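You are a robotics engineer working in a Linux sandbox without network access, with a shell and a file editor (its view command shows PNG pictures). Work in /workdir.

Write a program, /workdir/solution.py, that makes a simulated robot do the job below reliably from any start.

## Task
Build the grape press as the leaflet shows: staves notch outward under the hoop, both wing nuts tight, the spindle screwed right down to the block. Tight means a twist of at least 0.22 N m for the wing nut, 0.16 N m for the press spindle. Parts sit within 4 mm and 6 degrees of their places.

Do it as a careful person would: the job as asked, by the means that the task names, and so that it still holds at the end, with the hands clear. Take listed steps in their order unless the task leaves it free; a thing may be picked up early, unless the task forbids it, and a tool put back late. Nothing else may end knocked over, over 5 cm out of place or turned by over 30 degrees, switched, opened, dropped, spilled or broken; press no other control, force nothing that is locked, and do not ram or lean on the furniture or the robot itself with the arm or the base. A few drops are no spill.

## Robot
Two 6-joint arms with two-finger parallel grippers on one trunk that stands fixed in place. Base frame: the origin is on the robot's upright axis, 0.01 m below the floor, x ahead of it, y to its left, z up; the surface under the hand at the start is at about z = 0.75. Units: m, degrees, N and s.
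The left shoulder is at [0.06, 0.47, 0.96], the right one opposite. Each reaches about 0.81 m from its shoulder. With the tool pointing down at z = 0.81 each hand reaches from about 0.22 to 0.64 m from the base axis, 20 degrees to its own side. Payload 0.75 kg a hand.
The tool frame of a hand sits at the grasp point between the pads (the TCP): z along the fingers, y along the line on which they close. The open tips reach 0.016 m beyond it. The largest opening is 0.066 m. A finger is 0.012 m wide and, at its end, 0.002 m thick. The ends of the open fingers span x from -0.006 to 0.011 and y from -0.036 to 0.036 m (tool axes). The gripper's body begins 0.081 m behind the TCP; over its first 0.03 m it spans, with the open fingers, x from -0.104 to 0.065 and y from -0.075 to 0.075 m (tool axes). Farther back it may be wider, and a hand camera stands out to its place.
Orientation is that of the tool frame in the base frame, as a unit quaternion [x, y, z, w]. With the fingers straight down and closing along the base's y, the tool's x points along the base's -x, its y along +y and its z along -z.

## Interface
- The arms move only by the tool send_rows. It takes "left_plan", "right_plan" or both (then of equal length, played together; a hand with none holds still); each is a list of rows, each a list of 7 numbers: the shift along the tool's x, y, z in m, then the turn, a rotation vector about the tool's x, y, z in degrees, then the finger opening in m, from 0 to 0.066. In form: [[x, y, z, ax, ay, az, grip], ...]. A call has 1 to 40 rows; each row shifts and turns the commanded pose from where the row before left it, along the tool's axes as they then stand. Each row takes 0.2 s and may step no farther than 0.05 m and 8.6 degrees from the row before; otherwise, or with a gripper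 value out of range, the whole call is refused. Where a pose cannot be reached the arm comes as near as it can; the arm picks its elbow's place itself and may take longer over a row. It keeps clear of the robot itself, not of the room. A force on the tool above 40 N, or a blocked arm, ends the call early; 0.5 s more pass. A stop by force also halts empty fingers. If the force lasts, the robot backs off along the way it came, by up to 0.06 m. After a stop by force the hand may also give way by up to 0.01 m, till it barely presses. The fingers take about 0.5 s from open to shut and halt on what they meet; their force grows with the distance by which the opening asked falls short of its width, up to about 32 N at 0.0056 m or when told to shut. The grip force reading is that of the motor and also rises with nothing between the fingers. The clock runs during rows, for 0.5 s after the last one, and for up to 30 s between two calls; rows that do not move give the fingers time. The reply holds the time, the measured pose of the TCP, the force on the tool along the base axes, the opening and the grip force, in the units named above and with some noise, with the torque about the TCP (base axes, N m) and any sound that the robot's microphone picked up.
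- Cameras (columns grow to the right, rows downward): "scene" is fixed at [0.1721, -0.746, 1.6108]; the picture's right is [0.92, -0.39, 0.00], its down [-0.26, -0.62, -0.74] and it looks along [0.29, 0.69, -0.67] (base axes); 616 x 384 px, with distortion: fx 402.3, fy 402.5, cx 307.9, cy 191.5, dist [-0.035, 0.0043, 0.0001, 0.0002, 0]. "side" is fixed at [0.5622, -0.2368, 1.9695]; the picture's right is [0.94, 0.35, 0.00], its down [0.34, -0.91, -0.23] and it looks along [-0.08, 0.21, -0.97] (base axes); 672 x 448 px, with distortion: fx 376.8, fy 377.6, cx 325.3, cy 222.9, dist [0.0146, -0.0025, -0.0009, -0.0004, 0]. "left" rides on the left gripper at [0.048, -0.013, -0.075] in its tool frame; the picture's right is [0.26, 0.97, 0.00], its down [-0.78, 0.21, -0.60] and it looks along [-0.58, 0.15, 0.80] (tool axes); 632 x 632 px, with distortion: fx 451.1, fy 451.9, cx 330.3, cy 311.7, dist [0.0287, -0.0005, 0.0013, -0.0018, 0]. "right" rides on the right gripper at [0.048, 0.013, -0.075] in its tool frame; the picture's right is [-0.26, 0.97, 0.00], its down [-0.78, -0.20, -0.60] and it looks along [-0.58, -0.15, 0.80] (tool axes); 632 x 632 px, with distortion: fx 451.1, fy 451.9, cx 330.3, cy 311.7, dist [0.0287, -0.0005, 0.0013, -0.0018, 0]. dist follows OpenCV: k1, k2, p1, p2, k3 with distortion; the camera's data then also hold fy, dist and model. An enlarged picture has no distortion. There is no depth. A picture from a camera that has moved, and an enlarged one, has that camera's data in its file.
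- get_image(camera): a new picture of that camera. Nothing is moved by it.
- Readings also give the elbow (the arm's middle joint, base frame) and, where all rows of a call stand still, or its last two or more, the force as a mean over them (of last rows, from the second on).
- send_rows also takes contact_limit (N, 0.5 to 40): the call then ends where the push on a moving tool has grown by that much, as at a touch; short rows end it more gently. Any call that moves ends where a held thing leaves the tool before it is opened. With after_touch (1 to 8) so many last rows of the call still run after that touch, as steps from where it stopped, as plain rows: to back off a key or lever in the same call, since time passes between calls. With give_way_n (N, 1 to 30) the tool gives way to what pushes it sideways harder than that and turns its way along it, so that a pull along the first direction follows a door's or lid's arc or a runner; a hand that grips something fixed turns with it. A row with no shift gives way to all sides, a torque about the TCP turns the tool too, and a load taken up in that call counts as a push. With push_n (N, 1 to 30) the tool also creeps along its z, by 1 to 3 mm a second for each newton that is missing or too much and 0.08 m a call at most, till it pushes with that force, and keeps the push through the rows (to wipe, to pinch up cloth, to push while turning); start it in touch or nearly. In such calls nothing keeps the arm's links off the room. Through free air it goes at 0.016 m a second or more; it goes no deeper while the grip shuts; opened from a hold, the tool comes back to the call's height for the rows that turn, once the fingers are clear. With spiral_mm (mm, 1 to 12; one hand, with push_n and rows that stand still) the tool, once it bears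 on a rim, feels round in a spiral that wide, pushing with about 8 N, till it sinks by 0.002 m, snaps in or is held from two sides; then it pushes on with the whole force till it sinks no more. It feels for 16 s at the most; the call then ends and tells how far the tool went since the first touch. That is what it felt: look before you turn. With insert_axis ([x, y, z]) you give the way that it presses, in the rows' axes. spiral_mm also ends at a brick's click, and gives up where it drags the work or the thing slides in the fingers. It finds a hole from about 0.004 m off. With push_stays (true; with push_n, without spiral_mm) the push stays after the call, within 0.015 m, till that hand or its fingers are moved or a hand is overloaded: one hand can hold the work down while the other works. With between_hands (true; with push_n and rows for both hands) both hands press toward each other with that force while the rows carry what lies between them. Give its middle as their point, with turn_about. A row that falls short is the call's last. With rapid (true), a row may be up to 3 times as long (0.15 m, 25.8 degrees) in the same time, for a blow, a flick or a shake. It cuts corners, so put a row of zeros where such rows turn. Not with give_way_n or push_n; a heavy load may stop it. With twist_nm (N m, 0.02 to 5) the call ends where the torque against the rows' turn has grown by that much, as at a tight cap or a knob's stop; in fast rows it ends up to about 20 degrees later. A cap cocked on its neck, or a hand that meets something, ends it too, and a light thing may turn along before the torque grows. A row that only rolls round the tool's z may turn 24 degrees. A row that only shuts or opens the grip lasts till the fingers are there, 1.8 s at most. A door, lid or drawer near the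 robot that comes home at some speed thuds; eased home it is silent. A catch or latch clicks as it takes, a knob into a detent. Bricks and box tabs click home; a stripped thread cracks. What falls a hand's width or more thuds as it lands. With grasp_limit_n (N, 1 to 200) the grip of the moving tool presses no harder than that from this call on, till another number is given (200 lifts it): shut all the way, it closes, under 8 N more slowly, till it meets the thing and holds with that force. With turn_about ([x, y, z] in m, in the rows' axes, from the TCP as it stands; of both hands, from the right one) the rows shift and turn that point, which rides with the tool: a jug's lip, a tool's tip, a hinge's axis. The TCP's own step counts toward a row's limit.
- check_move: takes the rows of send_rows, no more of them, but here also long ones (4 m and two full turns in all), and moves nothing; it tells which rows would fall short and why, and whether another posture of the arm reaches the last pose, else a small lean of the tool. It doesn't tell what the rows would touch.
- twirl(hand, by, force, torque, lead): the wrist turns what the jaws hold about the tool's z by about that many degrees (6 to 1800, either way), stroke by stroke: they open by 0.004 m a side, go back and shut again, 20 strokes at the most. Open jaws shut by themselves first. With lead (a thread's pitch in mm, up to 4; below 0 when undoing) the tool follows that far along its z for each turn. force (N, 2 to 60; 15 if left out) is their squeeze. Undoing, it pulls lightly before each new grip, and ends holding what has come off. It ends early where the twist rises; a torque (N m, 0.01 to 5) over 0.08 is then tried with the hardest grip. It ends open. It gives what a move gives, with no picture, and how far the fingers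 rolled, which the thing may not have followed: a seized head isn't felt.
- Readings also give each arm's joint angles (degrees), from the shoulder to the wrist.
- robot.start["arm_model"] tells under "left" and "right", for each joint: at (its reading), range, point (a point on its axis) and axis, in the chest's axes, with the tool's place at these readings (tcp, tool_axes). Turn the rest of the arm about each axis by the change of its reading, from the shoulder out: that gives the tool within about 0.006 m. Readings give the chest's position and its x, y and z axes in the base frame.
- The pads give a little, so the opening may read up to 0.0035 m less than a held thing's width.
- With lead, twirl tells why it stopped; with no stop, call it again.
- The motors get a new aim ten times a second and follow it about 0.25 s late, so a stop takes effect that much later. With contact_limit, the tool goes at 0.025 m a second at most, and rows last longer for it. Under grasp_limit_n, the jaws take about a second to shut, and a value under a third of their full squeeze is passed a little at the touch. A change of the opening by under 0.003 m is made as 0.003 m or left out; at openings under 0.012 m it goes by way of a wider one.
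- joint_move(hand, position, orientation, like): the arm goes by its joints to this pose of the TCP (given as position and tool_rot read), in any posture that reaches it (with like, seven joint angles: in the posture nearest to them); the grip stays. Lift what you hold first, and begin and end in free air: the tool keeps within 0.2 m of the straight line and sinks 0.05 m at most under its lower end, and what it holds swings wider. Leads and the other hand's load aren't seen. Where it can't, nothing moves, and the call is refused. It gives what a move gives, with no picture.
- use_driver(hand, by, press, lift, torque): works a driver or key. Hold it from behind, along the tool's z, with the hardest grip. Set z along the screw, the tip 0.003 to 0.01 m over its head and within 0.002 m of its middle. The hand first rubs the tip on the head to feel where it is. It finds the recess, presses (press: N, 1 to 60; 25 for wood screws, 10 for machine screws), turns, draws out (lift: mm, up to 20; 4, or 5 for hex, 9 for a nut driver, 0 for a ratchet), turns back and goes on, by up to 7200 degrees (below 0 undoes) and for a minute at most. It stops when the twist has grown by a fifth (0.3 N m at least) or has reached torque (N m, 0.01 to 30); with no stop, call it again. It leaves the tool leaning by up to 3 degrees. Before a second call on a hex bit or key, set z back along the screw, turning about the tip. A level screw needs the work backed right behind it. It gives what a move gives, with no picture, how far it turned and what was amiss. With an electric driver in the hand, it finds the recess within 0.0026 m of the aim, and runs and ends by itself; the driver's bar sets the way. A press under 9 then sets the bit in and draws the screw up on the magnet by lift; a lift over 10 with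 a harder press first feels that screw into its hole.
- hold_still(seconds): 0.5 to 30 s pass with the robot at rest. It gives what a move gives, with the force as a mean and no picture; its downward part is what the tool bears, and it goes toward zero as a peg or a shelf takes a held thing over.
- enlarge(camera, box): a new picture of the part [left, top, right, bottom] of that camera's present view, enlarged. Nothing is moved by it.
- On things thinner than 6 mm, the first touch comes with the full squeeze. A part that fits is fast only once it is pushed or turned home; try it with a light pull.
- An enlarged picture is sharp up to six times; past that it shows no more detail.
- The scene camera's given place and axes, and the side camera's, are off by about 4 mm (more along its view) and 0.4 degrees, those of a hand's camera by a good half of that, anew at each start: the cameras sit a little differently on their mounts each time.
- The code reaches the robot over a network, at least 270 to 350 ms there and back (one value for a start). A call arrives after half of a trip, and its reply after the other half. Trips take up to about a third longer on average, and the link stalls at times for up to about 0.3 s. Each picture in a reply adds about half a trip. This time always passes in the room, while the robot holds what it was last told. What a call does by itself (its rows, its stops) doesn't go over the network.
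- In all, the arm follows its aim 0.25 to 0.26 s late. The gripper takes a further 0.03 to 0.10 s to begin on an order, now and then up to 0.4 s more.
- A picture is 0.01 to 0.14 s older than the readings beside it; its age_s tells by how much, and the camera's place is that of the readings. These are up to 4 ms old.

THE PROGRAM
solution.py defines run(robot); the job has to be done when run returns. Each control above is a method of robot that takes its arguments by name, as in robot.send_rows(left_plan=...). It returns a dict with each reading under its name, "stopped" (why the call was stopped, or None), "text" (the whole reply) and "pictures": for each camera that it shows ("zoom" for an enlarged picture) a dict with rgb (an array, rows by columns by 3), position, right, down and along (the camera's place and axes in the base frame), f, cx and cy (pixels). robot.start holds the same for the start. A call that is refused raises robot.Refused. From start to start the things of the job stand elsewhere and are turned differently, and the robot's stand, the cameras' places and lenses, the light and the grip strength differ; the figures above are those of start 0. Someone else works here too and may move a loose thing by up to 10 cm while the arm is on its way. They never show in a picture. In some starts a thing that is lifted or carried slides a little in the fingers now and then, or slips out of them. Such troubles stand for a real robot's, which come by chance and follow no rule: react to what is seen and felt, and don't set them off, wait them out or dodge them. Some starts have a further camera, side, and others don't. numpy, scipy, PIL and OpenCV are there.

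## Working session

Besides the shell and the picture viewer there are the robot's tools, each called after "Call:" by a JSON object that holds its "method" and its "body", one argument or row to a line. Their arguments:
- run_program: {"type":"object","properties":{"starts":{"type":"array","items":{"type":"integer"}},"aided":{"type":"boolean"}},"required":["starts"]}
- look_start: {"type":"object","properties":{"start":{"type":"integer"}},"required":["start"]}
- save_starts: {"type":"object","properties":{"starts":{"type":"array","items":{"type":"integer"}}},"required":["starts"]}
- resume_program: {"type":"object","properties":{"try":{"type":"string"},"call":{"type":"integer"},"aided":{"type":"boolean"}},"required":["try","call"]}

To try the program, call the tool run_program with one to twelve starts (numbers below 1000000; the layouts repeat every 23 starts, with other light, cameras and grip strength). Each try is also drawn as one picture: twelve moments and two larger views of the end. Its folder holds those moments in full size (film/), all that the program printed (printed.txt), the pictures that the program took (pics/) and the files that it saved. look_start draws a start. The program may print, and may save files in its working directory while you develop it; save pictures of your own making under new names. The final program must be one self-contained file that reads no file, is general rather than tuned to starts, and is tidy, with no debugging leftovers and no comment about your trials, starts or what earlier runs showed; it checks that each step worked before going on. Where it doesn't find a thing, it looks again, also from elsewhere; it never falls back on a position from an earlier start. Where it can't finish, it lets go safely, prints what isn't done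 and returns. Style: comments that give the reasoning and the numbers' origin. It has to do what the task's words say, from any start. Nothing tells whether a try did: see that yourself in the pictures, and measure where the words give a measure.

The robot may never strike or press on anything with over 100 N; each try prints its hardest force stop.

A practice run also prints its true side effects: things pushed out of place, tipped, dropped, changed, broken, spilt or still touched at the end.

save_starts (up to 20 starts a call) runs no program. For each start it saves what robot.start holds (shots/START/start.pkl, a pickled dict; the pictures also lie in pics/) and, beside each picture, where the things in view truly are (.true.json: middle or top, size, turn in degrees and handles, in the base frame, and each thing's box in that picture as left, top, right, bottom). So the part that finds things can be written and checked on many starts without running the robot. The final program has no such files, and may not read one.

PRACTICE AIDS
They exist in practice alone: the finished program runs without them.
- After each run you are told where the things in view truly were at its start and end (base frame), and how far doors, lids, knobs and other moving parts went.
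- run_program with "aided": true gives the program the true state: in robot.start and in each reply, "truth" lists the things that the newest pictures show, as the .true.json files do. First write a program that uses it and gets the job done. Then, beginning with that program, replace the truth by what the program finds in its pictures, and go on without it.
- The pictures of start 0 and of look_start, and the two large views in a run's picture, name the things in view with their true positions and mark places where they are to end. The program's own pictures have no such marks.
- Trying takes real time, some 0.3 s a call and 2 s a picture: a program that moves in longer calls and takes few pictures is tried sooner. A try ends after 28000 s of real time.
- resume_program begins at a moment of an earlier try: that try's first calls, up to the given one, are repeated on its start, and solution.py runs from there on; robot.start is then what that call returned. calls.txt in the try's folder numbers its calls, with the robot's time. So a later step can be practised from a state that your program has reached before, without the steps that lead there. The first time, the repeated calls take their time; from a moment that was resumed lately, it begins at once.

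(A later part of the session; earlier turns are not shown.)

```bash
cd /workdir; cat src/p4_plan.py
```

```text
# ---------------------------------------------------------------------------------------------
# Planning. Costs have no unit: about 1 is "a little awkward", infinite is "can't be done".
# ---------------------------------------------------------------------------------------------

AMPLE = 25  # room enough for fast moves, in which the soft arm is off its path by up to 15 mm
RUNG = 15  # between the heights of a way up
REGRASP_COST = 8
TABLE_SIDE = 540  # this far to either side of the press, a thing is well on the table
STEPS_UP = shift(np.outer([0, 25], Z))  # the hand comes and goes from straight above


def room(points, things, slack=0):
    """For each thing (row) and each set of points (column), their distance, up to AMPLE."""
    out = np.full((len(things), len(points)), float(AMPLE))
    points, slack = np.float32(points), np.broadcast_to(slack, points.shape[:2])
    low, high = points.min((0, 1)), points.max((0, 1))
    for gaps, thing in zip(out, things):
        mesh = thing.kind.mesh
        if norm(thing.middle - np.clip(thing.middle, low, high)) < mesh.radius + AMPLE:
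            local = apply(np.float32(inv(thing.pose)), points)
            near = (abs(local - np.float32(mesh.middle)) < np.ptp(mesh.corners, axis=0) / 2 + AMPLE).all(-1)
            apart = np.min([distance(solid, *local[near].T) for solid in thing.kind.solids], 0)
            if thing.kind is STAVE and thing.seat is not None:
                apart += 4  # loose in its pocket, its top gives way by that much to a fingertip
            np.minimum.at(gaps, np.nonzero(near)[0], apart - slack[near])
    return out


def slack_of(hand):
    """The room that dots of the hand need: behind the fingertips they stand farther apart, and a wrong angle tells more."""
    return np.clip(0.07 * (16 - hand[:, 2]), 0, 6)


def strain(joints, give=0):
    """The cost of postures near a straight elbow or wrist, or near the end of the wrist's roll."""
    excess = [(62 - joints[..., 2]) / 7, (35 - joints[..., 4]) / 12, (abs(joints[..., 5]) - 145) / 15]
    return np.where(in_reach(joints, give), (np.maximum(excess, 0) ** 2).sum(0), np.inf)


def crowding(gap):
    return np.where(gap > 1, (5 / np.maximum(gap, 1)) ** 2, np.inf)


def grasp_cost(arm, tools, kg=0, give=0):
    """The cost of pinching from above, best with a level closing line, and of lifting; obstacles aside."""
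    cost = np.full(tools.shape[:-2], np.inf)
    fair = (tools[..., 2, 2] < -0.1 + 0.02 * give) & (abs(tools[..., 2, 1]) < 0.45)
    fair &= norm(apply(tools, np.negative(LINKS[5])) - arm.shoulder, axis=-1) < 640  # saves time
    if fair.any():
        # The camera sees a held thing best from below the fingers, with the tool leaning by some 30 degrees.
        tilt = np.degrees(np.arctan2(-tools[fair][:, 2, 0], -tools[fair][:, 2, 2]))
        joints = arm.solve(tools[fair])
        heavy = np.maximum(arm.burden(joints, kg) - (STALL - 1), 0) / 0.3
        cost[fair] = strain(joints, give) + ((tilt - 30) / 35) ** 2 + (4 * tools[fair][:, 2, 1]) ** 2 + heavy ** 2
    return cost


@functools.cache
def grasps_of(kind):
    """Tool poses in a thing's frame, all round each pinch where the fingers are clear of it, their widths and costs."""
    found = []
    for (point, line, width, cost, bite), sign in itertools.product(kind.pinches, (1, -1)):
        frame = shift(point) @ yaw(heading(sign * line) - 90) @ turn(90 * sign * line[2] * X)
        tools = frame @ aimed(ORIGIN, 0, np.arange(-180, 180, 7.5)) @ shift(bite * Z)
        clear = room(apply(tools, finger_dots(width + STRADDLE)), [Thing(kind, np.eye(4))])[0] > 0
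        found += [(tool, width, cost) for tool in tools[clear]]
    return [np.array(column) for column in zip(*found)]


def way_up(arm, tool, foot=TIP):
    """Joint readings that take a point of the tool, the foot of what it holds, straight up rung by rung.

    Where the elbow would have to straighten, the tool leans back about that point instead: a degree
    gains some 4 mm. High up, where that no longer helps, the shoulder alone lifts on.
    """
    wrist = apply(tool, np.negative(LINKS[5]))
    shoulder = arm.shoulder + arm.faults[:3]
    leans = turn(np.outer(np.arange(0, 25, 0.25), apply(yaw(heading(wrist - shoulder)), -Y)), apply(tool, foot))
    rises = np.arange(20)[:, None] * RUNG * Z
    near = norm(apply(leans, wrist) + rises[:, None] - shoulder, axis=2) < max(587, norm(wrist - shoulder) + 2)
    joints = arm.solve(shift(rises) @ leans[near.argmax(1)] @ tool)
    last = int(np.cumprod((near.any(1) & in_reach(joints, 8))[1:]).sum())
    joints[last:] = joints[last]
    joints[last:, 1] -= np.arange(20 - last) * np.degrees(RUNG / norm(place_of(tool) - shoulder))
    return joints


# One carry: the tool's pose in the thing's frame, the pinch's width, where the thing is to go,
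# and whether that is a goal rather than a spot on the table.
Carry = namedtuple('Carry', 'cost arm grasp width target final')


class Scene:
    """What stands where, and which moves that leaves."""

    def __init__(self, arms, base):
        self.arms, self.base, self.things = arms, base, [base]
        self.table, self.stand = base.pose[2, 3], Thing(STAND, np.eye(4))

    def others(self, *left_out):
        held = [arm.held for arm in self.arms]
        return [thing for thing in (*self.things, self.stand) if thing not in left_out and thing not in held]

    def bodies(self, *left_out):
        return [thing.body for thing in self.others(self.stand, *left_out)]

    def unseated(self, kind):
        return [thing for thing in self.things if thing.kind is kind and thing.seat is None]

    def at_press(self, thing):
        return (abs(apply(inv(self.base.pose), thing.middle)[:2]) < [90, 135]).all()

    def missing(self, kind):
        return STOCK.get(kind, 1) - sum(thing.kind is kind for thing in self.things)

    def leeway(self, arm, joints):
        """For each posture, the room round forearm, open hand and what it holds."""
        frames = arm.frames(joints)
        dots = [arm.hand(arm.gap), apply(arm.in_hand, arm.held.kind.dots)] if arm.held else [arm.hand(WIDE_OPEN)]
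        points = np.concatenate([apply(frames[5], np.concatenate(dots)), apply(frames[2], LINK_DOTS)], 1)
        return np.minimum(room(points, self.others()).min(0), points[..., 2].min(1) - self.table)

    def route(self, arm, tool):
        """Joint readings that take the arm to a tool pose: up as far as needed, across, and down."""
        up, down = (way_up(arm, end, place_of(arm.in_hand) if arm.held else TIP) for end in (arm.tool, tool))
        # Along the way the arm needs to be no freer than it ever gets above its ends.
        free = [self.leeway(arm, way) for way in (up, down)]
        needed = min(AMPLE, *(gaps.max() for gaps in free)) - 2
        first, last = (np.flatnonzero(gaps > needed)[::2] for gaps in free)
        heights = [arm.frames(way)[5, :, 2, 3] for way in (up, down)]
        for i, j in sorted(itertools.product(first, last), key=lambda pair: sum(pair) + max(pair)):
            if arm.held and heights[0][i] < heights[1][j] - RUNG and i < first[-1]:
                continue  # a loaded shoulder falls behind, so it does its lifting first
            across = sweep([up[i], down[j]], arm)
            if self.leeway(arm, np.linspace(up[i], down[j], 2 * len(across))).min() > needed - 1:
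                return np.concatenate([up[1:i + 1], across, down[:j][::-1]])
        return np.concatenate([up[1:], sweep([up[-1], PARKED, down[-1]], arm), down[-2::-1]])

    def way_in(self, arm):
        """Joint readings that slide the held thing over the table till it is near enough for the shoulder to lift."""
        kind, liftable = arm.held.kind, STALL - 0.85
        if arm.burden(arm.joints, kind.kg) < liftable:
            return []
        inward = apply(yaw(heading(arm.shoulder - place_of(arm.tool))), X)
        tools = yaw(np.arange(-20, 21), arm.shoulder)[:, None] @ shift(np.outer(np.arange(16) * 12, inward)) @ arm.tool
        joints, dots = arm.solve(tools), np.concatenate([arm.hand(arm.gap), apply(arm.in_hand, kind.dots)])
        # Raised a little, so that what it lies on does not count.
        gaps = np.array([room(apply(above(row, 8), dots), self.others()).min(0) for row in tools])
        aside = abs((tools @ arm.in_hand)[..., 1, 3] - self.base.pose[1, 3])
        free = (gaps > min(gaps[20, 0] - 2, 12)) & in_reach(joints, 8) & (aside < max(aside[20, 0] + 5, TABLE_SIDE))
        unseen, ways, queue = set(map(tuple, np.argwhere(free))), {(20, 0): []}, [(20, 0)]
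        for i, j in queue:
            for cell in (i, j + 1), (i - 1, j + 1), (i + 1, j + 1), (i - 1, j), (i + 1, j):
                if cell in unseen and cell not in ways:
                    ways[cell] = ways[i, j] + [joints[cell]]
                    queue.append(cell)
        burdens = np.maximum(arm.burden(joints, kind.kg), liftable)
        return ways[min(ways, key=lambda cell: burdens[cell] + len(ways[cell]) / 500)]

    def reach_costs(self, kind, poses):
        """The cost of each grasp (last axis) for each arm with a thing at each pose (first axis), on a bare table."""
        tools = poses[:, None] @ grasps_of(kind)[0]
        lows = [(tools[..., 2, :3] @ arm.palm.corners.T).min(-1) + tools[..., 2, 3] for arm in self.arms]
        return np.stack([np.where(low > self.table + 6, grasp_cost(arm, tools, kind.kg), np.inf)
                         for arm, low in zip(self.arms, lows)], 1)

    def obstacle_cost(self, hand, grasp, kind, pose, others):
        points, slack = apply(STEPS_UP @ pose @ grasp, hand), slack_of(hand)
        if min(room(points, [Thing(kind, pose)], slack / 2).min(), (points[0, :, 2] - slack).min() - self.table) < -0.5:
            return np.inf
        return float(crowding(room(points, others, slack).min()))

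    def spots(self, thing):
        """Poses on free patches of the table, within easy reach, in which a thing can be set down."""
        places = np.array([(x, y, self.table + 10) for x in range(290, 600, 30) for y in range(-420, 421, 30)])
        size = norm(thing.kind.mesh.corners[:, :2], axis=1).max() + (25 if thing.kind is SPINDLE else 0)
        disc = np.concatenate([apply(yaw(np.arange(0, 360, 15)), r * X) for r in np.linspace(5, size + 30, 5)])
        gaps = [room(places[:, None] + rings, self.others(thing)).min(0) for rings in (disc * size / (size + 30), disc)]
        reach = norm([places - arm.shoulder for arm in self.arms], axis=2)
        cost = crowding(gaps[0] / 3) + crowding(gaps[1] + 30) * 50 + np.maximum(240 + size - places[:, 0], 0) / 10
        chosen = []
        for wanted in (reach.max(0), reach[0], reach[1]) * 2:  # handy for both arms, for the left, for the right
            best = np.argmin(cost + ((wanted - 480) / 80) ** 2)
            if np.isfinite(cost[best]):
                chosen.append(places[best] - 10 * Z)
            cost = np.where(norm(places - places[best], axis=1) < 70, np.inf, cost)
        rests = [thing.kind.rests[0]]  # as it is meant to stand, or as it lies
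        if abs(lean(thing.pose) - lean(rests[0])) > 45:
            rests.append(max(thing.kind.rests, key=lambda rest: rest[2, :3] @ thing.pose[2, :3]))
        turns = yaw(np.arange(0, 360 if lean(np.array(rests)).max() > 10 else thing.kind.period or 1, 15))
        return np.array([shift(place) @ way @ rest for place in chosen for way in turns for rest in rests]
                        ).reshape(-1, 4, 4)

    def plan(self, thing, goals, goal_costs=0, limit=np.inf, regrasps=0):
        """The first carry of the cheapest way, with up to so many regrasps, to get a thing to a goal; or None.

        Costs start out without obstacles; those of the best way are filled in until it stays the best.
        """
        if not len(goals):
            return None
        kind, others, first_spot = thing.kind, self.others(thing), 1 + len(goals)
        grasps, widths, doubts = grasps_of(kind)
        poses = np.concatenate([thing.pose[None], goals] + ([self.spots(thing)] if regrasps else []))
        cost, checked = self.reach_costs(kind, poses) + doubts / 2, set()
        for k, arm in enumerate(self.arms):
            if arm.held is thing:  # the grasp it has counts as one more, and may go a little past the limits
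                checked.add((0, k, len(grasps)))
                grasps, widths = np.concatenate([grasps, inv(arm.in_hand)[None]]), np.r_[widths, arm.gap]
                cost = np.pad(cost[1:], [(1, 0), (0, 0), (0, 1)], constant_values=np.inf)
                cost[:, k, -1] = np.r_[0, grasp_cost(arm, poses[1:] @ grasps[-1], kind.kg, 6)]
        cost[1:first_spot] += np.reshape(goal_costs, (-1, 1, 1))
        if kind in (NUT, SPINDLE) and np.allclose(place_of(goals), place_of(goals[0])):
            # The goals are turns about a thread, and the first stroke must be long for it to catch.
            blocked = [np.roll(cost[1:first_spot], k, 0) > 7 for k in range(len(goals) // 3 + 1)]
            cost[1:first_spot] += 20 * np.maximum.accumulate(blocked).mean(0) ** 2
        while True:
            # What is still to pay once the thing is at a pose, with no regrasp left, with one, and so on.
            to_pay = [np.r_[np.inf, np.zeros(len(goals)), np.full(len(poses) - first_spot, np.inf)][:, None, None]]
            for _ in range(regrasps):
                onward = (cost[first_spot:] + (cost + to_pay[-1]).min(0)).min((1, 2), keepdims=True)
                to_pay.append(np.concatenate([to_pay[0][:first_spot], REGRASP_COST + onward]))
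            nodes, stop = [], 0
            while not 0 < stop < first_spot:
                start, total = stop, cost[stop] + cost + to_pay.pop()
                if total.min() >= limit:
                    return None
                stop, k, g = np.unravel_index(total.argmin(), total.shape)
                if not nodes:
                    carry = Carry(total.min(), self.arms[k], grasps[g], widths[g], poses[stop], stop < first_spot)
                nodes += [(start, k, g), (stop, k, g)]
            if checked.issuperset(nodes):
                return carry
            for stop, k, g in set(nodes) - checked:
                hand = self.arms[k].hand(widths[g] + (LET_GO if 0 < stop < first_spot else STRADDLE))
                cost[stop, k, g] += self.obstacle_cost(hand, grasps[g], kind, poses[stop], others)
            checked.update(nodes)

    def pocket_costs(self, pockets):
        """For each set of filled pockets (as bits), the least cost of filling the rest.

        Staves that are in get in the hand's way at the other pockets, so the order matters.
        """
        staves = [Thing(STAVE, pocket, pocket) for pocket in pockets]
        fixed = [thing for thing in self.things if thing.kind is not STAVE]
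        grasps, widths, doubts = grasps_of(STAVE)
        loose = self.unseated(STAVE)
        # A grasp that few staves offer where they stand has to be got on a free spot.
        at_once = np.sort(self.reach_costs(STAVE, np.array([thing.pose for thing in loose])), 0)[2]
        fetch = np.minimum(at_once, REGRASP_COST + self.reach_costs(STAVE, self.spots(loose[0])).min(0))
        filled = (np.arange(256)[:, None] >> np.arange(8)) % 2 == 1
        step = np.full((256, 8), 1000.0)
        costs = self.reach_costs(STAVE, pockets) + fetch + doubts
        for k, arm, g in np.argwhere(np.isfinite(costs)):
            hand = self.arms[arm].hand(widths[g] + LET_GO)
            gaps = room(apply(STEPS_UP @ pockets[k] @ grasps[g], hand), staves + fixed, slack_of(hand)).min(1)
            gap = np.minimum(np.where(filled, gaps[:8], AMPLE).min(1), gaps[8:].min())
            step[:, k] = np.minimum(step[:, k], costs[k, arm, g] + crowding(gap))
        rest = np.zeros(256)
        for bits in range(254, -1, -1):
            rest[bits] = min(step[bits, k] + rest[bits | 1 << k] for k in np.flatnonzero(~filled[bits]))
        return rest

    def viewpoints(self, arm, body, near):
        """Tool poses from which the hand's camera sees a body, the closest to it and to a posture first."""
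        mesh, pose = body
        point = apply(pose, mesh.middle)
        ways = heading(point - arm.shoulder) + np.arange(-160, 161, 20)
        away, way, tilt = (a.ravel() for a in np.meshgrid([0, 40, 90, 160], ways, np.arange(-10, 71, 10)))
        tools = gazing(arm, point, max(140, 2.2 * mesh.radius + 50) + away, way, tilt)
        joints = arm.solve(tools)
        cost = strain(joints) / 2 + away / 50 + ((tilt - 25) / 30) ** 2 + abs(joints - near).max(1) / 40
        ends = np.linspace(0, 0.9, 10)[:, None]
        for k in np.argsort(cost)[:np.isfinite(cost).sum()]:
            sight = point + (place_of(tools[k] @ arm.mount) - point) * (1 - ends)
            blockers = [thing for thing in self.others() if thing.seat is None and norm(thing.middle - point) > 20]
            if self.leeway(arm, joints[k:k + 1])[0] >= AMPLE - 1 and room(sight[None], blockers).min(initial=9) > 5:
                yield tools[k]


def gazing(arm, point, away, way, tilt):
    """Tool poses with a point so far from the camera, in the upper half of its picture, clear of the fingers."""
    seen = apply(arm.mount, np.multiply.outer(away, [0, -0.27, 0.96]))
    return aimed(point, way, tilt) @ shift(TIP - seen)
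```

```bash
cd /workdir; cat src/p5_find.py
```

```text
# ---------------------------------------------------------------------------------------------
# Finding the press, calibrating the arms on it, and finding the parts
# ---------------------------------------------------------------------------------------------

SEEN, FAINT, PLAIN = 0.33, 0.42, 0.58  # supports: of a thing where it is expected, and of one found anew
# Pictures of these places, with y counted from the press, cover what the arms can reach of the table.
PATCHES = [(x, side * y, 0) for side in (-1, 1) for x, y in ((300, 160), (500, 210), (700, 210),
                                                             (700, 450), (500, 450), (300, 450))]


def level(pose, height):
    return shift([*place_of(pose)[:2], height]) @ yaw(heading(pose[:3, 0]))


class Lookout:
    """Builds the scene from pictures and keeps it up to date."""

    def __init__(self, robot):
        self.robot = robot
        self.arms = [Arm(robot, name) for name in ('left', 'right')]
        self.fixed = [name for name in ('side', 'scene') if name in robot.start['pictures']]
        self.fixes = {name: np.eye(4) for name in self.fixed}  # from a fixed camera's given pose to its true one
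        self.scene = None

    def go(self, arm, tool, opening=None):
        """Take an arm to a tool pose, with the other one out of the way."""
        for other in self.arms:
            if other is not arm:
                self.park(other)
        self.drive(arm, tool, opening)

    def drive(self, arm, tool, opening=None):
        for _ in range(4):  # near a straight elbow, the joints' friction alone can stop a call
            if arm.travel(self.scene.route(arm, tool), opening):
                return
        raise Trouble(f'the {arm.name} arm keeps being stopped ({arm.stopped})')

    def park(self, arm):
        if abs(arm.joints - PARKED).max() > 8:
            self.drive(arm, arm.frames(PARKED)[5])
            arm.jump(PARKED)

    def picture(self, camera):
        view = View(self.robot.get_image(camera=camera)['pictures'][camera])
        view.pose = self.fixes[camera] @ view.pose
        return view

    def enlarged(self, camera, point, width):
        """A fixed camera's picture of a patch so wide round a point, or None if that is out of its view."""
        whole = View(self.robot.start['pictures'][camera])
        whole.pose = self.fixes[camera] @ whole.pose
        centre = whole.project(point)
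        if (abs(centre - whole.size / 2) > whole.size / 2).any():
            return None
        share = np.clip(width * whole.f / norm(point - place_of(whole.pose)) / whole.size.min(), 1 / 6, 1)
        half = share * whole.size / 2
        centre = np.clip(centre, half, whole.size - half)
        view = View(self.robot.enlarge(camera=camera, box=np.int32(np.r_[centre - half, centre + half]).tolist())
                    ['pictures']['zoom'])
        view.pose = self.fixes[camera] @ view.pose
        view.blockers += self.arms[0].bodies() + self.arms[1].bodies()
        return view

    def find_base(self):
        for arm in self.arms:
            arm.travel(sweep([arm.joints, PARKED], arm))
            arm.jump(PARKED)
        guess = shift([540, 0, 745])  # before the robot, on a table at about 0.75 m, spout towards it
        fit = locate([self.picture(camera) for camera in self.fixed], [(BASE.mesh, guess)], guess,
                     [200, 260, 0, 0, 0, 25], [200, 200, 8, 0.2, 0.2, 25], tries=12)
        pose = fit.move @ guess
        self.scene = Scene(self.arms, Thing(BASE, level(pose, np.clip(pose[2, 3], 720, 770))))
        self.middle = self.scene.base.pose @ shift(80 * Z)
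        for camera in self.fixed:
            view = self.enlarged(camera, place_of(self.middle), 330)
            fit = locate([view], [self.scene.base.body], self.middle, [20, 20, 0, 0, 0, 3], [15, 15, 15, 0.6, 0.6, 2])
            self.fixes[camera] = inv(fit.move)

    def calibrate(self, arm):
        """Look at the press base from postures as unlike each other as can be had high above the table."""
        base = self.scene.base
        point = apply(base.pose, TRAY_TOP * Z)
        away, way, tilt, roll = (a.ravel() for a in np.meshgrid(
            [270, 350, 430], heading(point - arm.shoulder) + np.arange(-50, 51, 25), [25, 40, 55, 70], [0, -70, 70, 150]))
        tools = gazing(arm, point, away, way, tilt)
        sight = point - place_of(tools @ arm.mount)
        tools = turn(sight * (roll / away)[:, None], point) @ tools
        joints = arm.solve(tools)
        dots = apply(inv(base.pose) @ tools, arm.hand(WIDE_OPEN))
        # 50 mm over the studs and short of the leaflet: the uncalibrated hand may be 25 mm off.
        joints = joints[(strain(joints) < 1) & (dots[..., 2].min(1) > STUD_TOP + 50) & (dots[..., 0].max(1) < 90)]
        chosen = [joints[abs(joints[:, [3, 5]]).sum(1).argmin()]]
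        while len(chosen) < 9:
            unlike = norm((joints[:, None] - chosen) * [3, 2, 1.5, 1, 1.5, 0.6], axis=2).min(1)
            chosen.append(joints[unlike.argmax()])
        views = []
        while chosen:
            joints = chosen.pop(abs(np.array(chosen) - arm.joints).max(1).argmin())
            self.go(arm, arm.frames(joints)[5], WIDE_OPEN if len(chosen) % 2 else 50)
            views.append(arm.look())
            span = np.array([0, 0, 25, 10, 10, 9]) * (1 if len(arm.sightings) < 4 else 0.4)
            fit = locate(views[-1:], [base.body], views[-1].pose, span, [30, 30, 30, 9, 9, 9], tries=5)
            fit = refine(views[-1:], [base.body], self.middle, [50] * 6, move=fit.move, reaches=(2,))
            if fit.support > 0.45:
                arm.sight(views[-1], fit, self.middle)
                arm.calibrate()
        if len(arm.sightings) < 5 or np.median(arm.calibrate()) > 4:
            raise Trouble(f'the {arm.name} arm could not be calibrated on the press base')
        return views

    def overlook(self, arm, point, aside):
        """A hand's picture of the table round a point, from above all that stands on it and so far to the left."""
        way = heading(point - arm.shoulder)
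        away, ways, tilt = (a.ravel() for a in np.meshgrid(
            [400, 460, 520, 600], way + np.arange(-160, 161, 20), np.arange(-50, 51, 5)))
        tools = gazing(arm, point, away, ways, tilt)
        joints, wanted = arm.solve(tools), point + apply(yaw(way), [-200, aside, 400])
        cost = strain(joints) + (norm(place_of(tools @ arm.mount) - wanted, axis=1) / 80) ** 2
        cost += abs(joints - arm.joints).max(1) / 60
        low = apply(tools, arm.hand(WIDE_OPEN))[..., 2].min(1) < self.scene.table + LEAFLET_HIGH + AMPLE
        self.go(arm, tools[np.where(low, np.inf, cost).argmin()], WIDE_OPEN)
        return arm.look()

    def survey(self, points, aside, cameras):
        """Pictures of points on the table from fixed cameras and from the nearer hand."""
        for arm in self.arms:
            self.park(arm)
        views = list(filter(None, [self.enlarged(camera, point, 380) for camera in cameras for point in points]))
        return views + [self.overlook(self.arms[int(point[1] < 0)], point, aside * (-1) ** k)
                        for k, point in enumerate(points)]

    def set_true(self, views):
        """Correct the poses of cameras on the things that are known already."""
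        for view in views:
            fit = refine([view], self.scene.bodies(), self.middle, [2, 2, 2, 0.3, 0.3, 0.3], reaches=(6, 4, 3))
            if fit.support > FAINT and fit.count > 60:
                view.pose = inv(fit.move) @ view.pose

    def find_leaflet(self, views):
        base = self.scene.base
        guesses = base.pose @ shift([(x, y, 0) for x in (150, 230) for y in range(-160, 161, 80)])  # behind the press
        fit, guess = max(((locate(views, [(LEAFLET.mesh, guess)], guess, [40, 40, 0, 0, 0, 10],
                                  [50, 50, 1, 0.1, 0.1, 10], [base.body], tries=2), guess) for guess in guesses),
                         key=lambda pair: merit(pair[0]))
        if fit.support > SEEN:
            self.scene.things.append(Thing(LEAFLET, fit.move @ guess))

    def find(self, kind, rests, views, centres, needed, loose=1):
        """Add the missing things of a kind to the scene, as far as the views give them the support needed."""
        scene, bare = self.scene, (centres[:, None] + apply(yaw(np.arange(0, 360, 20)), 50 * X)).reshape(-1, 3)
        while missing := scene.missing(kind):
            # The rack stays in, since staves are seen against it.
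            known = [thing.body for thing in scene.things if (kind, thing.kind) != (STAVE, RACK)]
            for view in views:
                view.prepare(known, kind.tint, bare)
            seen = [recognise(clearest(views, kind, pose, scene.bodies()), kind, pose, 7, scene.bodies(), loose)
                    for pose in itertools.islice(hunches(views, kind, rests, centres), 10 + 2 * missing)]
            for pose, fit in sorted(seen, key=lambda pair: -pair[1].support):
                # Only the best of a round may be faint: the rest is clearer once that is accounted for.
                clear = fit.count > 60 and fit.support > (needed if scene.missing(kind) == missing else PLAIN)
                gaps = room(apply(pose, np.vstack([kind.dots, kind.mesh.middle]))[:, None], scene.things).min(0)
                if scene.missing(kind) and clear and gaps.min() > -5 and gaps[-1] > 2:
                    scene.things.append(Thing(kind, pose))
            if scene.missing(kind) == missing:
                break

    def vanished(self, views, *left_out):
        """The loose things that the views should show, but don't."""
        for thing in self.scene.others(*left_out):
            if thing.kind.pinches and thing.seat is None:
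                fits = [refine([view], [thing.body], shift(thing.middle), [3, 3, 2, 1, 1, 3], self.scene.bodies(thing))
                        for view in clearest(views, thing.kind, thing.pose, self.scene.bodies(thing))]
                supports = [fit.support for fit in fits if fit.count > 40]
                if supports and max(supports) < 0.27:
                    yield thing

    def search(self, views, centres, fallen):
        """Search squares of the table for all that the scene lacks; True once nothing is missing.

        fallen: things may also lie on their sides, lean on another or lie on the rack or the press's board.
        """
        scene = self.scene
        for thing in list(self.vanished(views)):
            scene.things.remove(thing)
        if scene.missing(LEAFLET):
            self.find_leaflet(views)
        for needed in (PLAIN, FAINT):
            self.set_true(views)
            for kind in STOCK:
                self.find(kind, kind.rests[:1 if kind is STAVE and not fallen else None], views, centres, needed)
        for kind in STOCK if fallen else ():
            self.find(kind, [above(rest, height) for rest in kind.rests for height in (4, 16, 28)],
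                      views, centres, FAINT, 20)
        return not any(scene.missing(kind) for kind in (LEAFLET, *STOCK))

    def take_stock(self, fallen=False):
        """Search the whole table, from other sides each time, till everything is found."""
        scene, views = self.scene, []
        origin = np.array([0, scene.base.pose[1, 3], scene.table])
        squares = origin + [(x, y, 0) for x in range(260, 830, SQUARE) for y in range(-585, 600, SQUARE)]
        for aside in (80, -160, 240):
            views += self.survey(origin + PATCHES, aside, () if views else self.fixed)
            if self.search(views, squares, fallen):
                return
            fallen = True
        raise Trouble('not found: ' + ', '.join(kind.name for kind in (LEAFLET, *STOCK) if scene.missing(kind)))

    def find_askew(self, kind, poses, views):
        """Look for a thing at the press that stands as in one of the poses, or jammed askew there."""
        scene, spin = self.scene, kind.period / 2 if kind in (NUT, SPINDLE) else 8
        for span in [3, 3, 3, 2, 2, spin], [14, 14, 12, 18, 18, spin]:
            found = [(locate(clearest(views, kind, pose, scene.bodies()), [(kind.mesh, pose)],
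                             shift(apply(pose, kind.mesh.middle)), span, span, scene.bodies(), tries=12), pose)
                     for pose in poses]
            fit, pose = max(found, key=lambda pair: merit(pair[0]))
            thing = Thing(kind, fit.move @ pose)
            twin = any(other.kind is kind and norm(other.middle - thing.middle) < 10 for other in scene.things)
            if fit.support > FAINT and fit.count > 60 and not twin:
                scene.things.append(thing)
                return True
        return False

    def find_again(self, thing, seats):
        """Find a lost thing: in the seat it was lost at, round about, or anywhere on the table."""
        scene = self.scene
        scene.things.remove(thing)
        near, at_press = np.r_[thing.middle[:2], scene.table], scene.at_press(thing)
        views = self.survey(near + 100 * at_press * Z + np.outer([-40, 0, 40], X), 160, self.fixed)
        if at_press:
            self.set_true(views)
            nearest = sorted(seats, key=lambda seat: norm(place_of(seat) - place_of(thing.pose)))[:1]
            if self.find_askew(thing.kind, nearest + [thing.pose], views):
                return
        if not self.search(views, near + [(x, y, 0) for x in (-SQUARE, 0, SQUARE) for y in (-SQUARE, 0, SQUARE)], True):
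            self.take_stock(fallen=True)
```

```bash
cd /workdir; cat src/p3_arm.py
```

```text
# ---------------------------------------------------------------------------------------------
# The hand, in the tool frame: from the task's figures and the fingers' outline in its camera
# ---------------------------------------------------------------------------------------------

WIDE_OPEN = 66
STRADDLE, LET_GO = 14, 4  # how much wider than a thing the fingers open to take it, and to leave it
TIP = np.array([3, 0, 15])  # the fingers' inner faces lean by 6 degrees, so they pinch at their ends


def finger_loft(side, gap):
    root = [(-22.4, 5.7, -40), (15.9, 4.5, -25), (15.9, 21.1, -25), (-22.4, 27.1, -40)]
    end = [(-2, 0, 16.2), (8, 0, 16.6), (8, 1.7, 16.6), (-2, 1.7, 16.2)]
    loft = np.array([root, end, [np.mean(end, 0)] * 4])
    return ((loft + gap / 2 * Y) * [1, side, 1])[:, ::side]


KNUCKLE = Mesh([slab([(-22.4, -40), (-27, -48), (-19, -75), (19, -75), (27, -48), (26, -42), (23, -34), (15.9, -27)],
                     11.25) + 15.75 * Y])
FINGER_DOTS = Mesh([finger_loft(1, 0)]).dots(3)
FINGER_DOTS = np.concatenate([FINGER_DOTS[FINGER_DOTS[:, 2] > 0], Mesh([finger_loft(1, 0)]).dots(7),
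                              KNUCKLE.dots(12)])
# Rail, wrist, and a housing opposite the camera with its bracket.
PALM = [prism([(-17, -75), (17, -75), (31, -13), (31, 13), (17, 75), (-17, 75), (-34, 13), (-34, -13)], -100, -75),
        cuboid(-36, 30, -30, 30, -220, -100), cuboid(-112, -62, -23, 23, -140, -92), cuboid(-62, -35, -13, 13, -140, -105)]
LINK = Mesh([lathe([(0, -20), (32, -20), (32, 310), (0, 310)], n=8)])  # upper arm or forearm
LINK_DOTS = LINK.dots(30)


def finger_dots(gap):
    finger = FINGER_DOTS + min(gap, WIDE_OPEN) / 2 * Y
    return np.concatenate([finger, finger * [1, -1, 1]])


def aimed(point, way, tilt):
    """The tool with its fingertips at a point, leaning by tilt so that they point that way, camera below."""
    return shift(point) @ yaw(way) @ turn(np.multiply.outer(180 - tilt, Y)) @ shift(-TIP)


# ---------------------------------------------------------------------------------------------
# An arm
# ---------------------------------------------------------------------------------------------

# From joint to joint with the arm straight up, as robot.start["arm_model"] has them.
LINKS = [(0, 0, 0), (0, 0, 0), (59.55, 0, 300), (0, 0, 200), (0, 0, 100), (0, 0, 199.7)]
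# Waist, shoulder, elbow, forearm roll, wrist pitch, wrist roll. The elbow and the wrist keep
# off straight, where the robot's force reading and its own solving for the joints go wild.
LOWEST = np.array([-100, -65, 34, -150, 11, -168])
HIGHEST = np.array([100, 68, 160, 150, 104, 168])
PARKED = np.array([-25, -35, 105, 0, 80, 0])
PRESS_LEAD = 0.3  # degrees at the shoulder for a newton at the tool
STALL = 4.5  # the lead, in degrees, at which the shoulder's motor has no more to give
SAG = np.array([0, -1.2, -0.2, 0, -0.1, 0])  # the lead with which a stop leaves the joints
ROW_GRAIN = np.array([0.1] * 3 + [0.01] * 3)  # the robot rounds a row to this
# How far the readings may be off: the arm's stand (a twist), its joints, its camera's mount.
FAULT_SIZES = np.array([25, 25, 25, 1, 1, 1.5] + [1, 1, 1, 3, 3, 3] + [3, 3, 4, 0.3, 0.3, 0.3])


class Arm:
    """Knows where its tool truly is at given joint readings, and brings the joints to given readings."""

    def __init__(self, robot, name):
        self.robot, self.name, self.side = robot, name, 1 if name == 'left' else -1
        self.shoulder = np.array([60, 470 * self.side, 960])
        self.faults = np.zeros(18)
        self.sightings = []  # (joints, camera pose, frame, weights) from pictures of the press
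        self.drag = np.zeros((2, 6))  # what the joints lag beyond the figures in lead(), either way
        self.ways = np.zeros(6)  # which way each went last
        self.held, self.in_hand = None, None  # a thing, and its pose in the tool frame
        self.opening = WIDE_OPEN
        self.read(robot.start)
        self.command = self.nominal(self.joints)
        self.mount = inv(self.command) @ View(robot.start['pictures'][name]).pose
        self.palm = Mesh(PALM + [cuboid(31, 65, -11, 11, -94, -73) + self.mount[1, 3] * Y])  # with the camera
        self.palm_dots = np.concatenate([self.palm.dots(14), self.palm.corners])

    # Kinematics

    def hand(self, gap):
        """Dots all over the hand."""
        return np.concatenate([finger_dots(gap), self.palm_dots])

    def chain(self, joints):
        """The frames of the six joints, from the shoulder; the last is the tool."""
        roll, pose, frames = -self.side * Z, np.eye(4), []
        for link, axis, angle in zip(LINKS, (roll, Y, Y, roll, Y, roll), np.moveaxis(joints, -1, 0)):
            pose = pose @ shift(link) @ turn(np.multiply.outer(angle, axis))
            frames.append(pose)
        return np.array(frames)

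    def nominal(self, joints):
        """The tool pose that the robot reads, and is to be told, at these joint readings."""
        return shift(self.shoulder) @ self.chain(joints)[-1]

    def frames(self, joints, faults=None):
        faults = self.faults if faults is None else faults
        return shift(self.shoulder) @ twist(faults[:6]) @ self.chain(joints + faults[6:12])

    @property
    def tool(self):
        return self.frames(self.joints)[-1]

    def camera(self, joints, faults=None):
        faults = self.faults if faults is None else faults
        return self.frames(joints, faults)[-1] @ self.mount @ twist(faults[12:])

    def solve(self, tools):
        """The joint readings (elbow up, wrist bent down) for true tool poses; too far off gives a straight elbow."""
        tools = inv(shift(self.shoulder) @ twist(self.faults[:6])) @ tools
        wrist = apply(tools, np.negative(LINKS[5]))
        upper, fore, crook = norm(LINKS[2]), LINKS[3][2] + LINKS[4][2], np.arctan2(LINKS[2][0], LINKS[2][2])
        bend = np.arccos(np.clip(((wrist ** 2).sum(-1) - upper ** 2 - fore ** 2) / (2 * upper * fore), -1, 1))
        shoulder = np.degrees(np.arctan2(norm(wrist[..., :2], axis=-1), wrist[..., 2]) - crook
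                              - np.arctan2(fore * np.sin(bend), upper + fore * np.cos(bend)))
        waist, elbow = heading(wrist), np.degrees(bend + crook)
        rest = turn(np.multiply.outer(-shoulder - elbow, Y)) @ yaw(-waist) @ tools
        joints = [-self.side * waist, shoulder, elbow, -self.side * heading(rest[..., :3, 2]), lean(rest),
                  -self.side * heading(rest[..., 2, :3] * [-1, 1, 1])]
        return np.stack(joints, -1) - self.faults[6:12]

    def line(self, start, end, step):
        """Joint readings along the straight way between two tool poses, the first left out."""
        way = untwist(inv(start) @ end)
        count = int(max(norm(way[:3]), 4 * norm(way[3:])) / step) + 1
        return self.solve(start @ twist(np.linspace(0, 1, count + 1)[1:, None] * way))

    # Readings and calibration

    def read(self, reply):
        def get(what):
            return np.array(reply[f'{self.name}_{what}'], float)
        # The joints are read to 0.1 degrees, which is 1 mm at the tool; its place is read finer.
        joints = np.delete(get('joint angles'), 2)
        places = place_of(self.nominal(joints + np.vstack([np.zeros(6), 0.01 * np.eye(6)])))
        slopes = (places[1:] - places[0]) / 0.01
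        self.joints = joints + slopes @ np.linalg.solve(slopes.T @ slopes + 10 * np.eye(3),
                                                        1000 * get('position') - places[0])
        self.gap, self.torque = 1000 * get('finger_gap'), get('torque')
        self.stopped = reply.get('stopped')

    def look(self):
        view = View(self.robot.get_image(camera=self.name)['pictures'][self.name])
        view.pose, view.joints = self.camera(self.joints), self.joints
        for side in (-1, 1):
            view.blot(apply(self.tool, finger_loft(side, self.gap).reshape(-1, 3)), 7)
            view.blot(apply(self.tool, (KNUCKLE.corners + self.gap / 2 * Y) * [1, side, 1]), 7)
        return view

    def bodies(self):
        frames = self.frames(self.joints)
        fingers = Mesh([finger_loft(side, self.gap) for side in (-1, 1)])
        return [(LINK, frames[1]), (LINK, frames[2]), (self.palm, frames[5]), (fingers, frames[5]),
                (KNUCKLE, frames[5] @ shift(self.gap / 2 * Y)), (KNUCKLE, frames[5] @ shift(-(self.gap / 2 + 31.5) * Y))]

    def sight(self, view, fit, frame):
        """Note where a picture of the press shows the camera to be."""
        # No one picture counts for more than 0.3 mm and 0.07 degrees, which the readings are good for.
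        spread = inv(fit.sureness + 1e-6 * np.eye(6)) + np.diag([0.3] * 3 + [0.07] * 3) ** 2
        self.sightings.append((view.joints, inv(fit.move) @ view.pose, frame, np.linalg.cholesky(inv(spread)).T))

    def calibrate(self):
        """Find the constant faults that best explain the sightings; gives how far each is then off, in spreads."""
        joints, cameras, frames, weights = map(np.array, zip(*self.sightings))

        def misses(faults):
            off = untwist(inv(frames) @ self.camera(joints, faults) @ inv(cameras) @ frames)
            return (weights @ off[..., None])[..., 0]

        prior = np.diag(1 / FAULT_SIZES ** 2)
        for tolerance in (30, 10, 4, 4, 4):
            miss = misses(self.faults)
            slopes = np.array([(misses(self.faults + step) - miss).ravel() for step in 0.01 * np.eye(18)]) / 0.01
            weighted = slopes / np.repeat(1 + (norm(miss, axis=1) / tolerance) ** 2, 6)
            self.faults = self.faults + np.linalg.solve(weighted @ slopes.T + prior,
                                                        -prior @ self.faults - weighted @ miss.ravel())
        return norm(misses(self.faults), axis=1)

    # Moving

    def burden(self, joints, kg):
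        """The lead that the shoulder needs to lift. It grows with how far out elbow, wrist and tool are."""
        frames = self.chain(joints)
        elbow, wrist, tool = (place_of(frames[[2, 4, 5]]) * frames[0][..., :3, 0]).sum(-1) / 1000
        return 5.8 * wrist - 1.7 * elbow + (1 + 4.7 * kg) * tool - 0.37

    def lead(self, burden, ways):
        """By how much the command must lead each joint to keep it moving that way (-1 to 1).

        The figures are the gaps between command and reading after slow moves through free air.
        """
        up = np.array([-0.13, -burden, -0.55, -0.06, -0.3, -0.03]) + self.drag[0]
        down = np.array([0.13, -burden / 7, -0.1, 0.06, -0.05, 0.03]) + self.drag[1]
        return (up + down) / 2 + (down - up) / 2 * ways

    def send(self, commands, opening=None, **limits):
        """Play rows through the given poses, as the robot reads them. False if the call was stopped."""
        self.opening = self.opening if opening is None else float(np.clip(opening, 0, WIDE_OPEN))
        rows = []
        for command in commands:
            way = untwist(inv(self.command) @ command)
            count = int(max(norm(way[:3]) / 49, norm(way[3:]) / 8.5)) + 1  # a row's limits
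            for pose in self.command @ twist(np.linspace(0, 1, count + 1)[1:, None] * way):
                step = np.round(untwist(inv(self.command) @ pose) / ROW_GRAIN) * ROW_GRAIN
                self.command = self.command @ twist(step)
                rows.append([*(step[:3] / 1000).tolist(), *step[3:].tolist(), self.opening / 1000])
        for first in range(0, len(rows), 40):
            self.read(self.robot.send_rows(**{f'{self.name}_plan': rows[first:first + 40]}, **limits))
            if self.stopped:
                self.command = self.nominal(self.joints + SAG)
            if self.held and self.gap < 0.6:
                lost, self.held = self.held, None
                lost.pose = self.tool @ self.in_hand
                raise Lost(lost)
            if self.stopped:
                return False
        return True

    def follow(self, path, opening=None, press=0, **limits):
        """Take the joints through a list of readings, leading each by its friction.

        press: newtons with which the shoulder is to bear down beyond that, where something holds it up.
        """
        # In a small move, a joint that stays keeps most of its lead: taking it back jolts the others.
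        small = abs(path[-1] - self.joints).max() < 2
        commands, before, ways = [], self.joints, np.clip(self.ways, -0.7, 0.7) * small
        ways[1] = 1 if press else ways[1]
        for joints, burden in zip(path, self.burden(np.array(path), self.held.kind.kg if self.held else 0)):
            push = np.tanh((joints - before) / 0.08)
            ways = ways * (1 - abs(push)) + push
            lead = self.lead(burden, ways) + [0, press * PRESS_LEAD, 0, 0, 0, 0]
            if not commands and len(path) > 1:  # take up the slack first, so that all joints start together
                commands.append(before + lead)
            # Near its stall the shoulder lifts only slowly, and sticks unless the elbow jiggles it.
            spare, rise = STALL - burden, max(before[1] - joints[1], 0)
            for step in np.linspace(before, joints, int(rise / max(0.4, 2 * spare - 0.5)) + 2)[1:]:
                jiggle = 0.4 * (-1) ** len(commands) if spare < 0.8 and rise > 0.4 else 0
                commands.append(step + lead + [0, 0, jiggle, 0, 0, 0])
            before = joints
        self.ways = ways
        # The still row at the end lets the arm come to rest before it is read.
        return self.send(self.nominal(np.array(commands + [before + lead])), opening, **limits)

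    def travel(self, path, opening=None):
        """Follow a path through free air, and learn from where the joints end how much they lag."""
        arrived = self.follow(path, opening)
        if arrived:
            lag = (path[-1] - self.joints) / 2
            # The shoulder's two ways lie far apart and are learnt one by one.
            share = np.ones((2, 6))
            share[:, 1] = self.ways[1] < -0.9, self.ways[1] > 0.9
            self.drag = np.clip(self.drag + share * lag, -1.3, 1)
        return arrived

    def error(self, tool, point):
        """What the tool lacks to a pose: the shift of a point of it, and the turn, in base axes."""
        return np.r_[apply(tool, point) - apply(self.tool, point), untwist(tool @ inv(self.tool))[3:]]

    def nudge(self, tool, point, slack):
        """Joint readings that put a point of the tool over its place, within slack in height and angle.

        Shoulder and elbow stick and jerk, so they are left alone where waist and wrist can do it.
        """
        slopes = np.array([self.error(pose, point) for pose in self.frames(self.joints + 0.1 * np.eye(6))[5]]) / 0.1
        weights, error = np.array([20, 20, 1 / slack[0]] + [1 / slack[1]] * 3), self.error(tool, point)
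        for moving in ([0, 3, 4, 5], [0, 1, 3, 4, 5]):
            step = np.zeros(6)
            step[moving] = np.linalg.lstsq((slopes[moving] * weights).T, error * weights, rcond=None)[0]
            if norm((error - step @ slopes) * weights) < 1 and abs(step).max() < 3:
                return self.joints + step
        return self.solve(tool)

    def settle(self, tool, point=TIP, within=(1, 2, 1), tries=8):
        """Nudge the tool to a pose till a point of it is within so much sideways, in height and in angle."""
        for attempt in range(tries + 1):
            error = self.error(tool, point)
            if np.less([norm(error[:2]), abs(error[2]), norm(error[3:])], within).all():
                return True
            if attempt < tries:
                far = norm(error * [1, 1, 1, 4, 4, 4]) > 10
                self.travel(self.line(self.tool, tool, 10) if far else
                            [self.nudge(tool, point, 0.7 * np.array(within[1:]))])
        return False

    def grip(self, opening, **limits):
        self.send([self.command] * 2, opening, **limits)

    def jump(self, joints):
        """Go by the joints, which also makes the commanded pose known."""
        self.command = self.nominal(joints)
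        self.read(self.robot.joint_move(hand=self.name, position=(place_of(self.command) / 1000).tolist(),
                                        orientation=Rotation.from_matrix(self.command[:3, :3]).as_quat().tolist(),
                                        like=np.insert(joints, 2, 0).tolist()))


def in_reach(joints, give=0):
    return ((joints > LOWEST - give) & (joints < HIGHEST + give / 2)).all(-1)


def sweep(stops, arm):
    """Joint readings from stop to stop, about a row apart, starting and ending gently."""
    fine = np.concatenate([np.linspace(a, b, 30) for a, b in zip(stops, stops[1:])])
    poses = arm.nominal(fine)
    steps = untwist(inv(poses[:-1]) @ poses[1:])
    rows = np.r_[0, np.cumsum(np.maximum(norm(steps[:, :3], axis=1) / 42, norm(steps[:, 3:], axis=1) / 8) + 1e-9)]
    count = int(rows[-1] + 2.4)
    pace = np.minimum(1, np.minimum(np.arange(count) + 1, count - np.arange(count)) / 2.5)
    marks = np.cumsum(pace) / pace.sum() * rows[-1]
    return np.array([np.interp(marks, rows, joint) for joint in fine.T]).T
```

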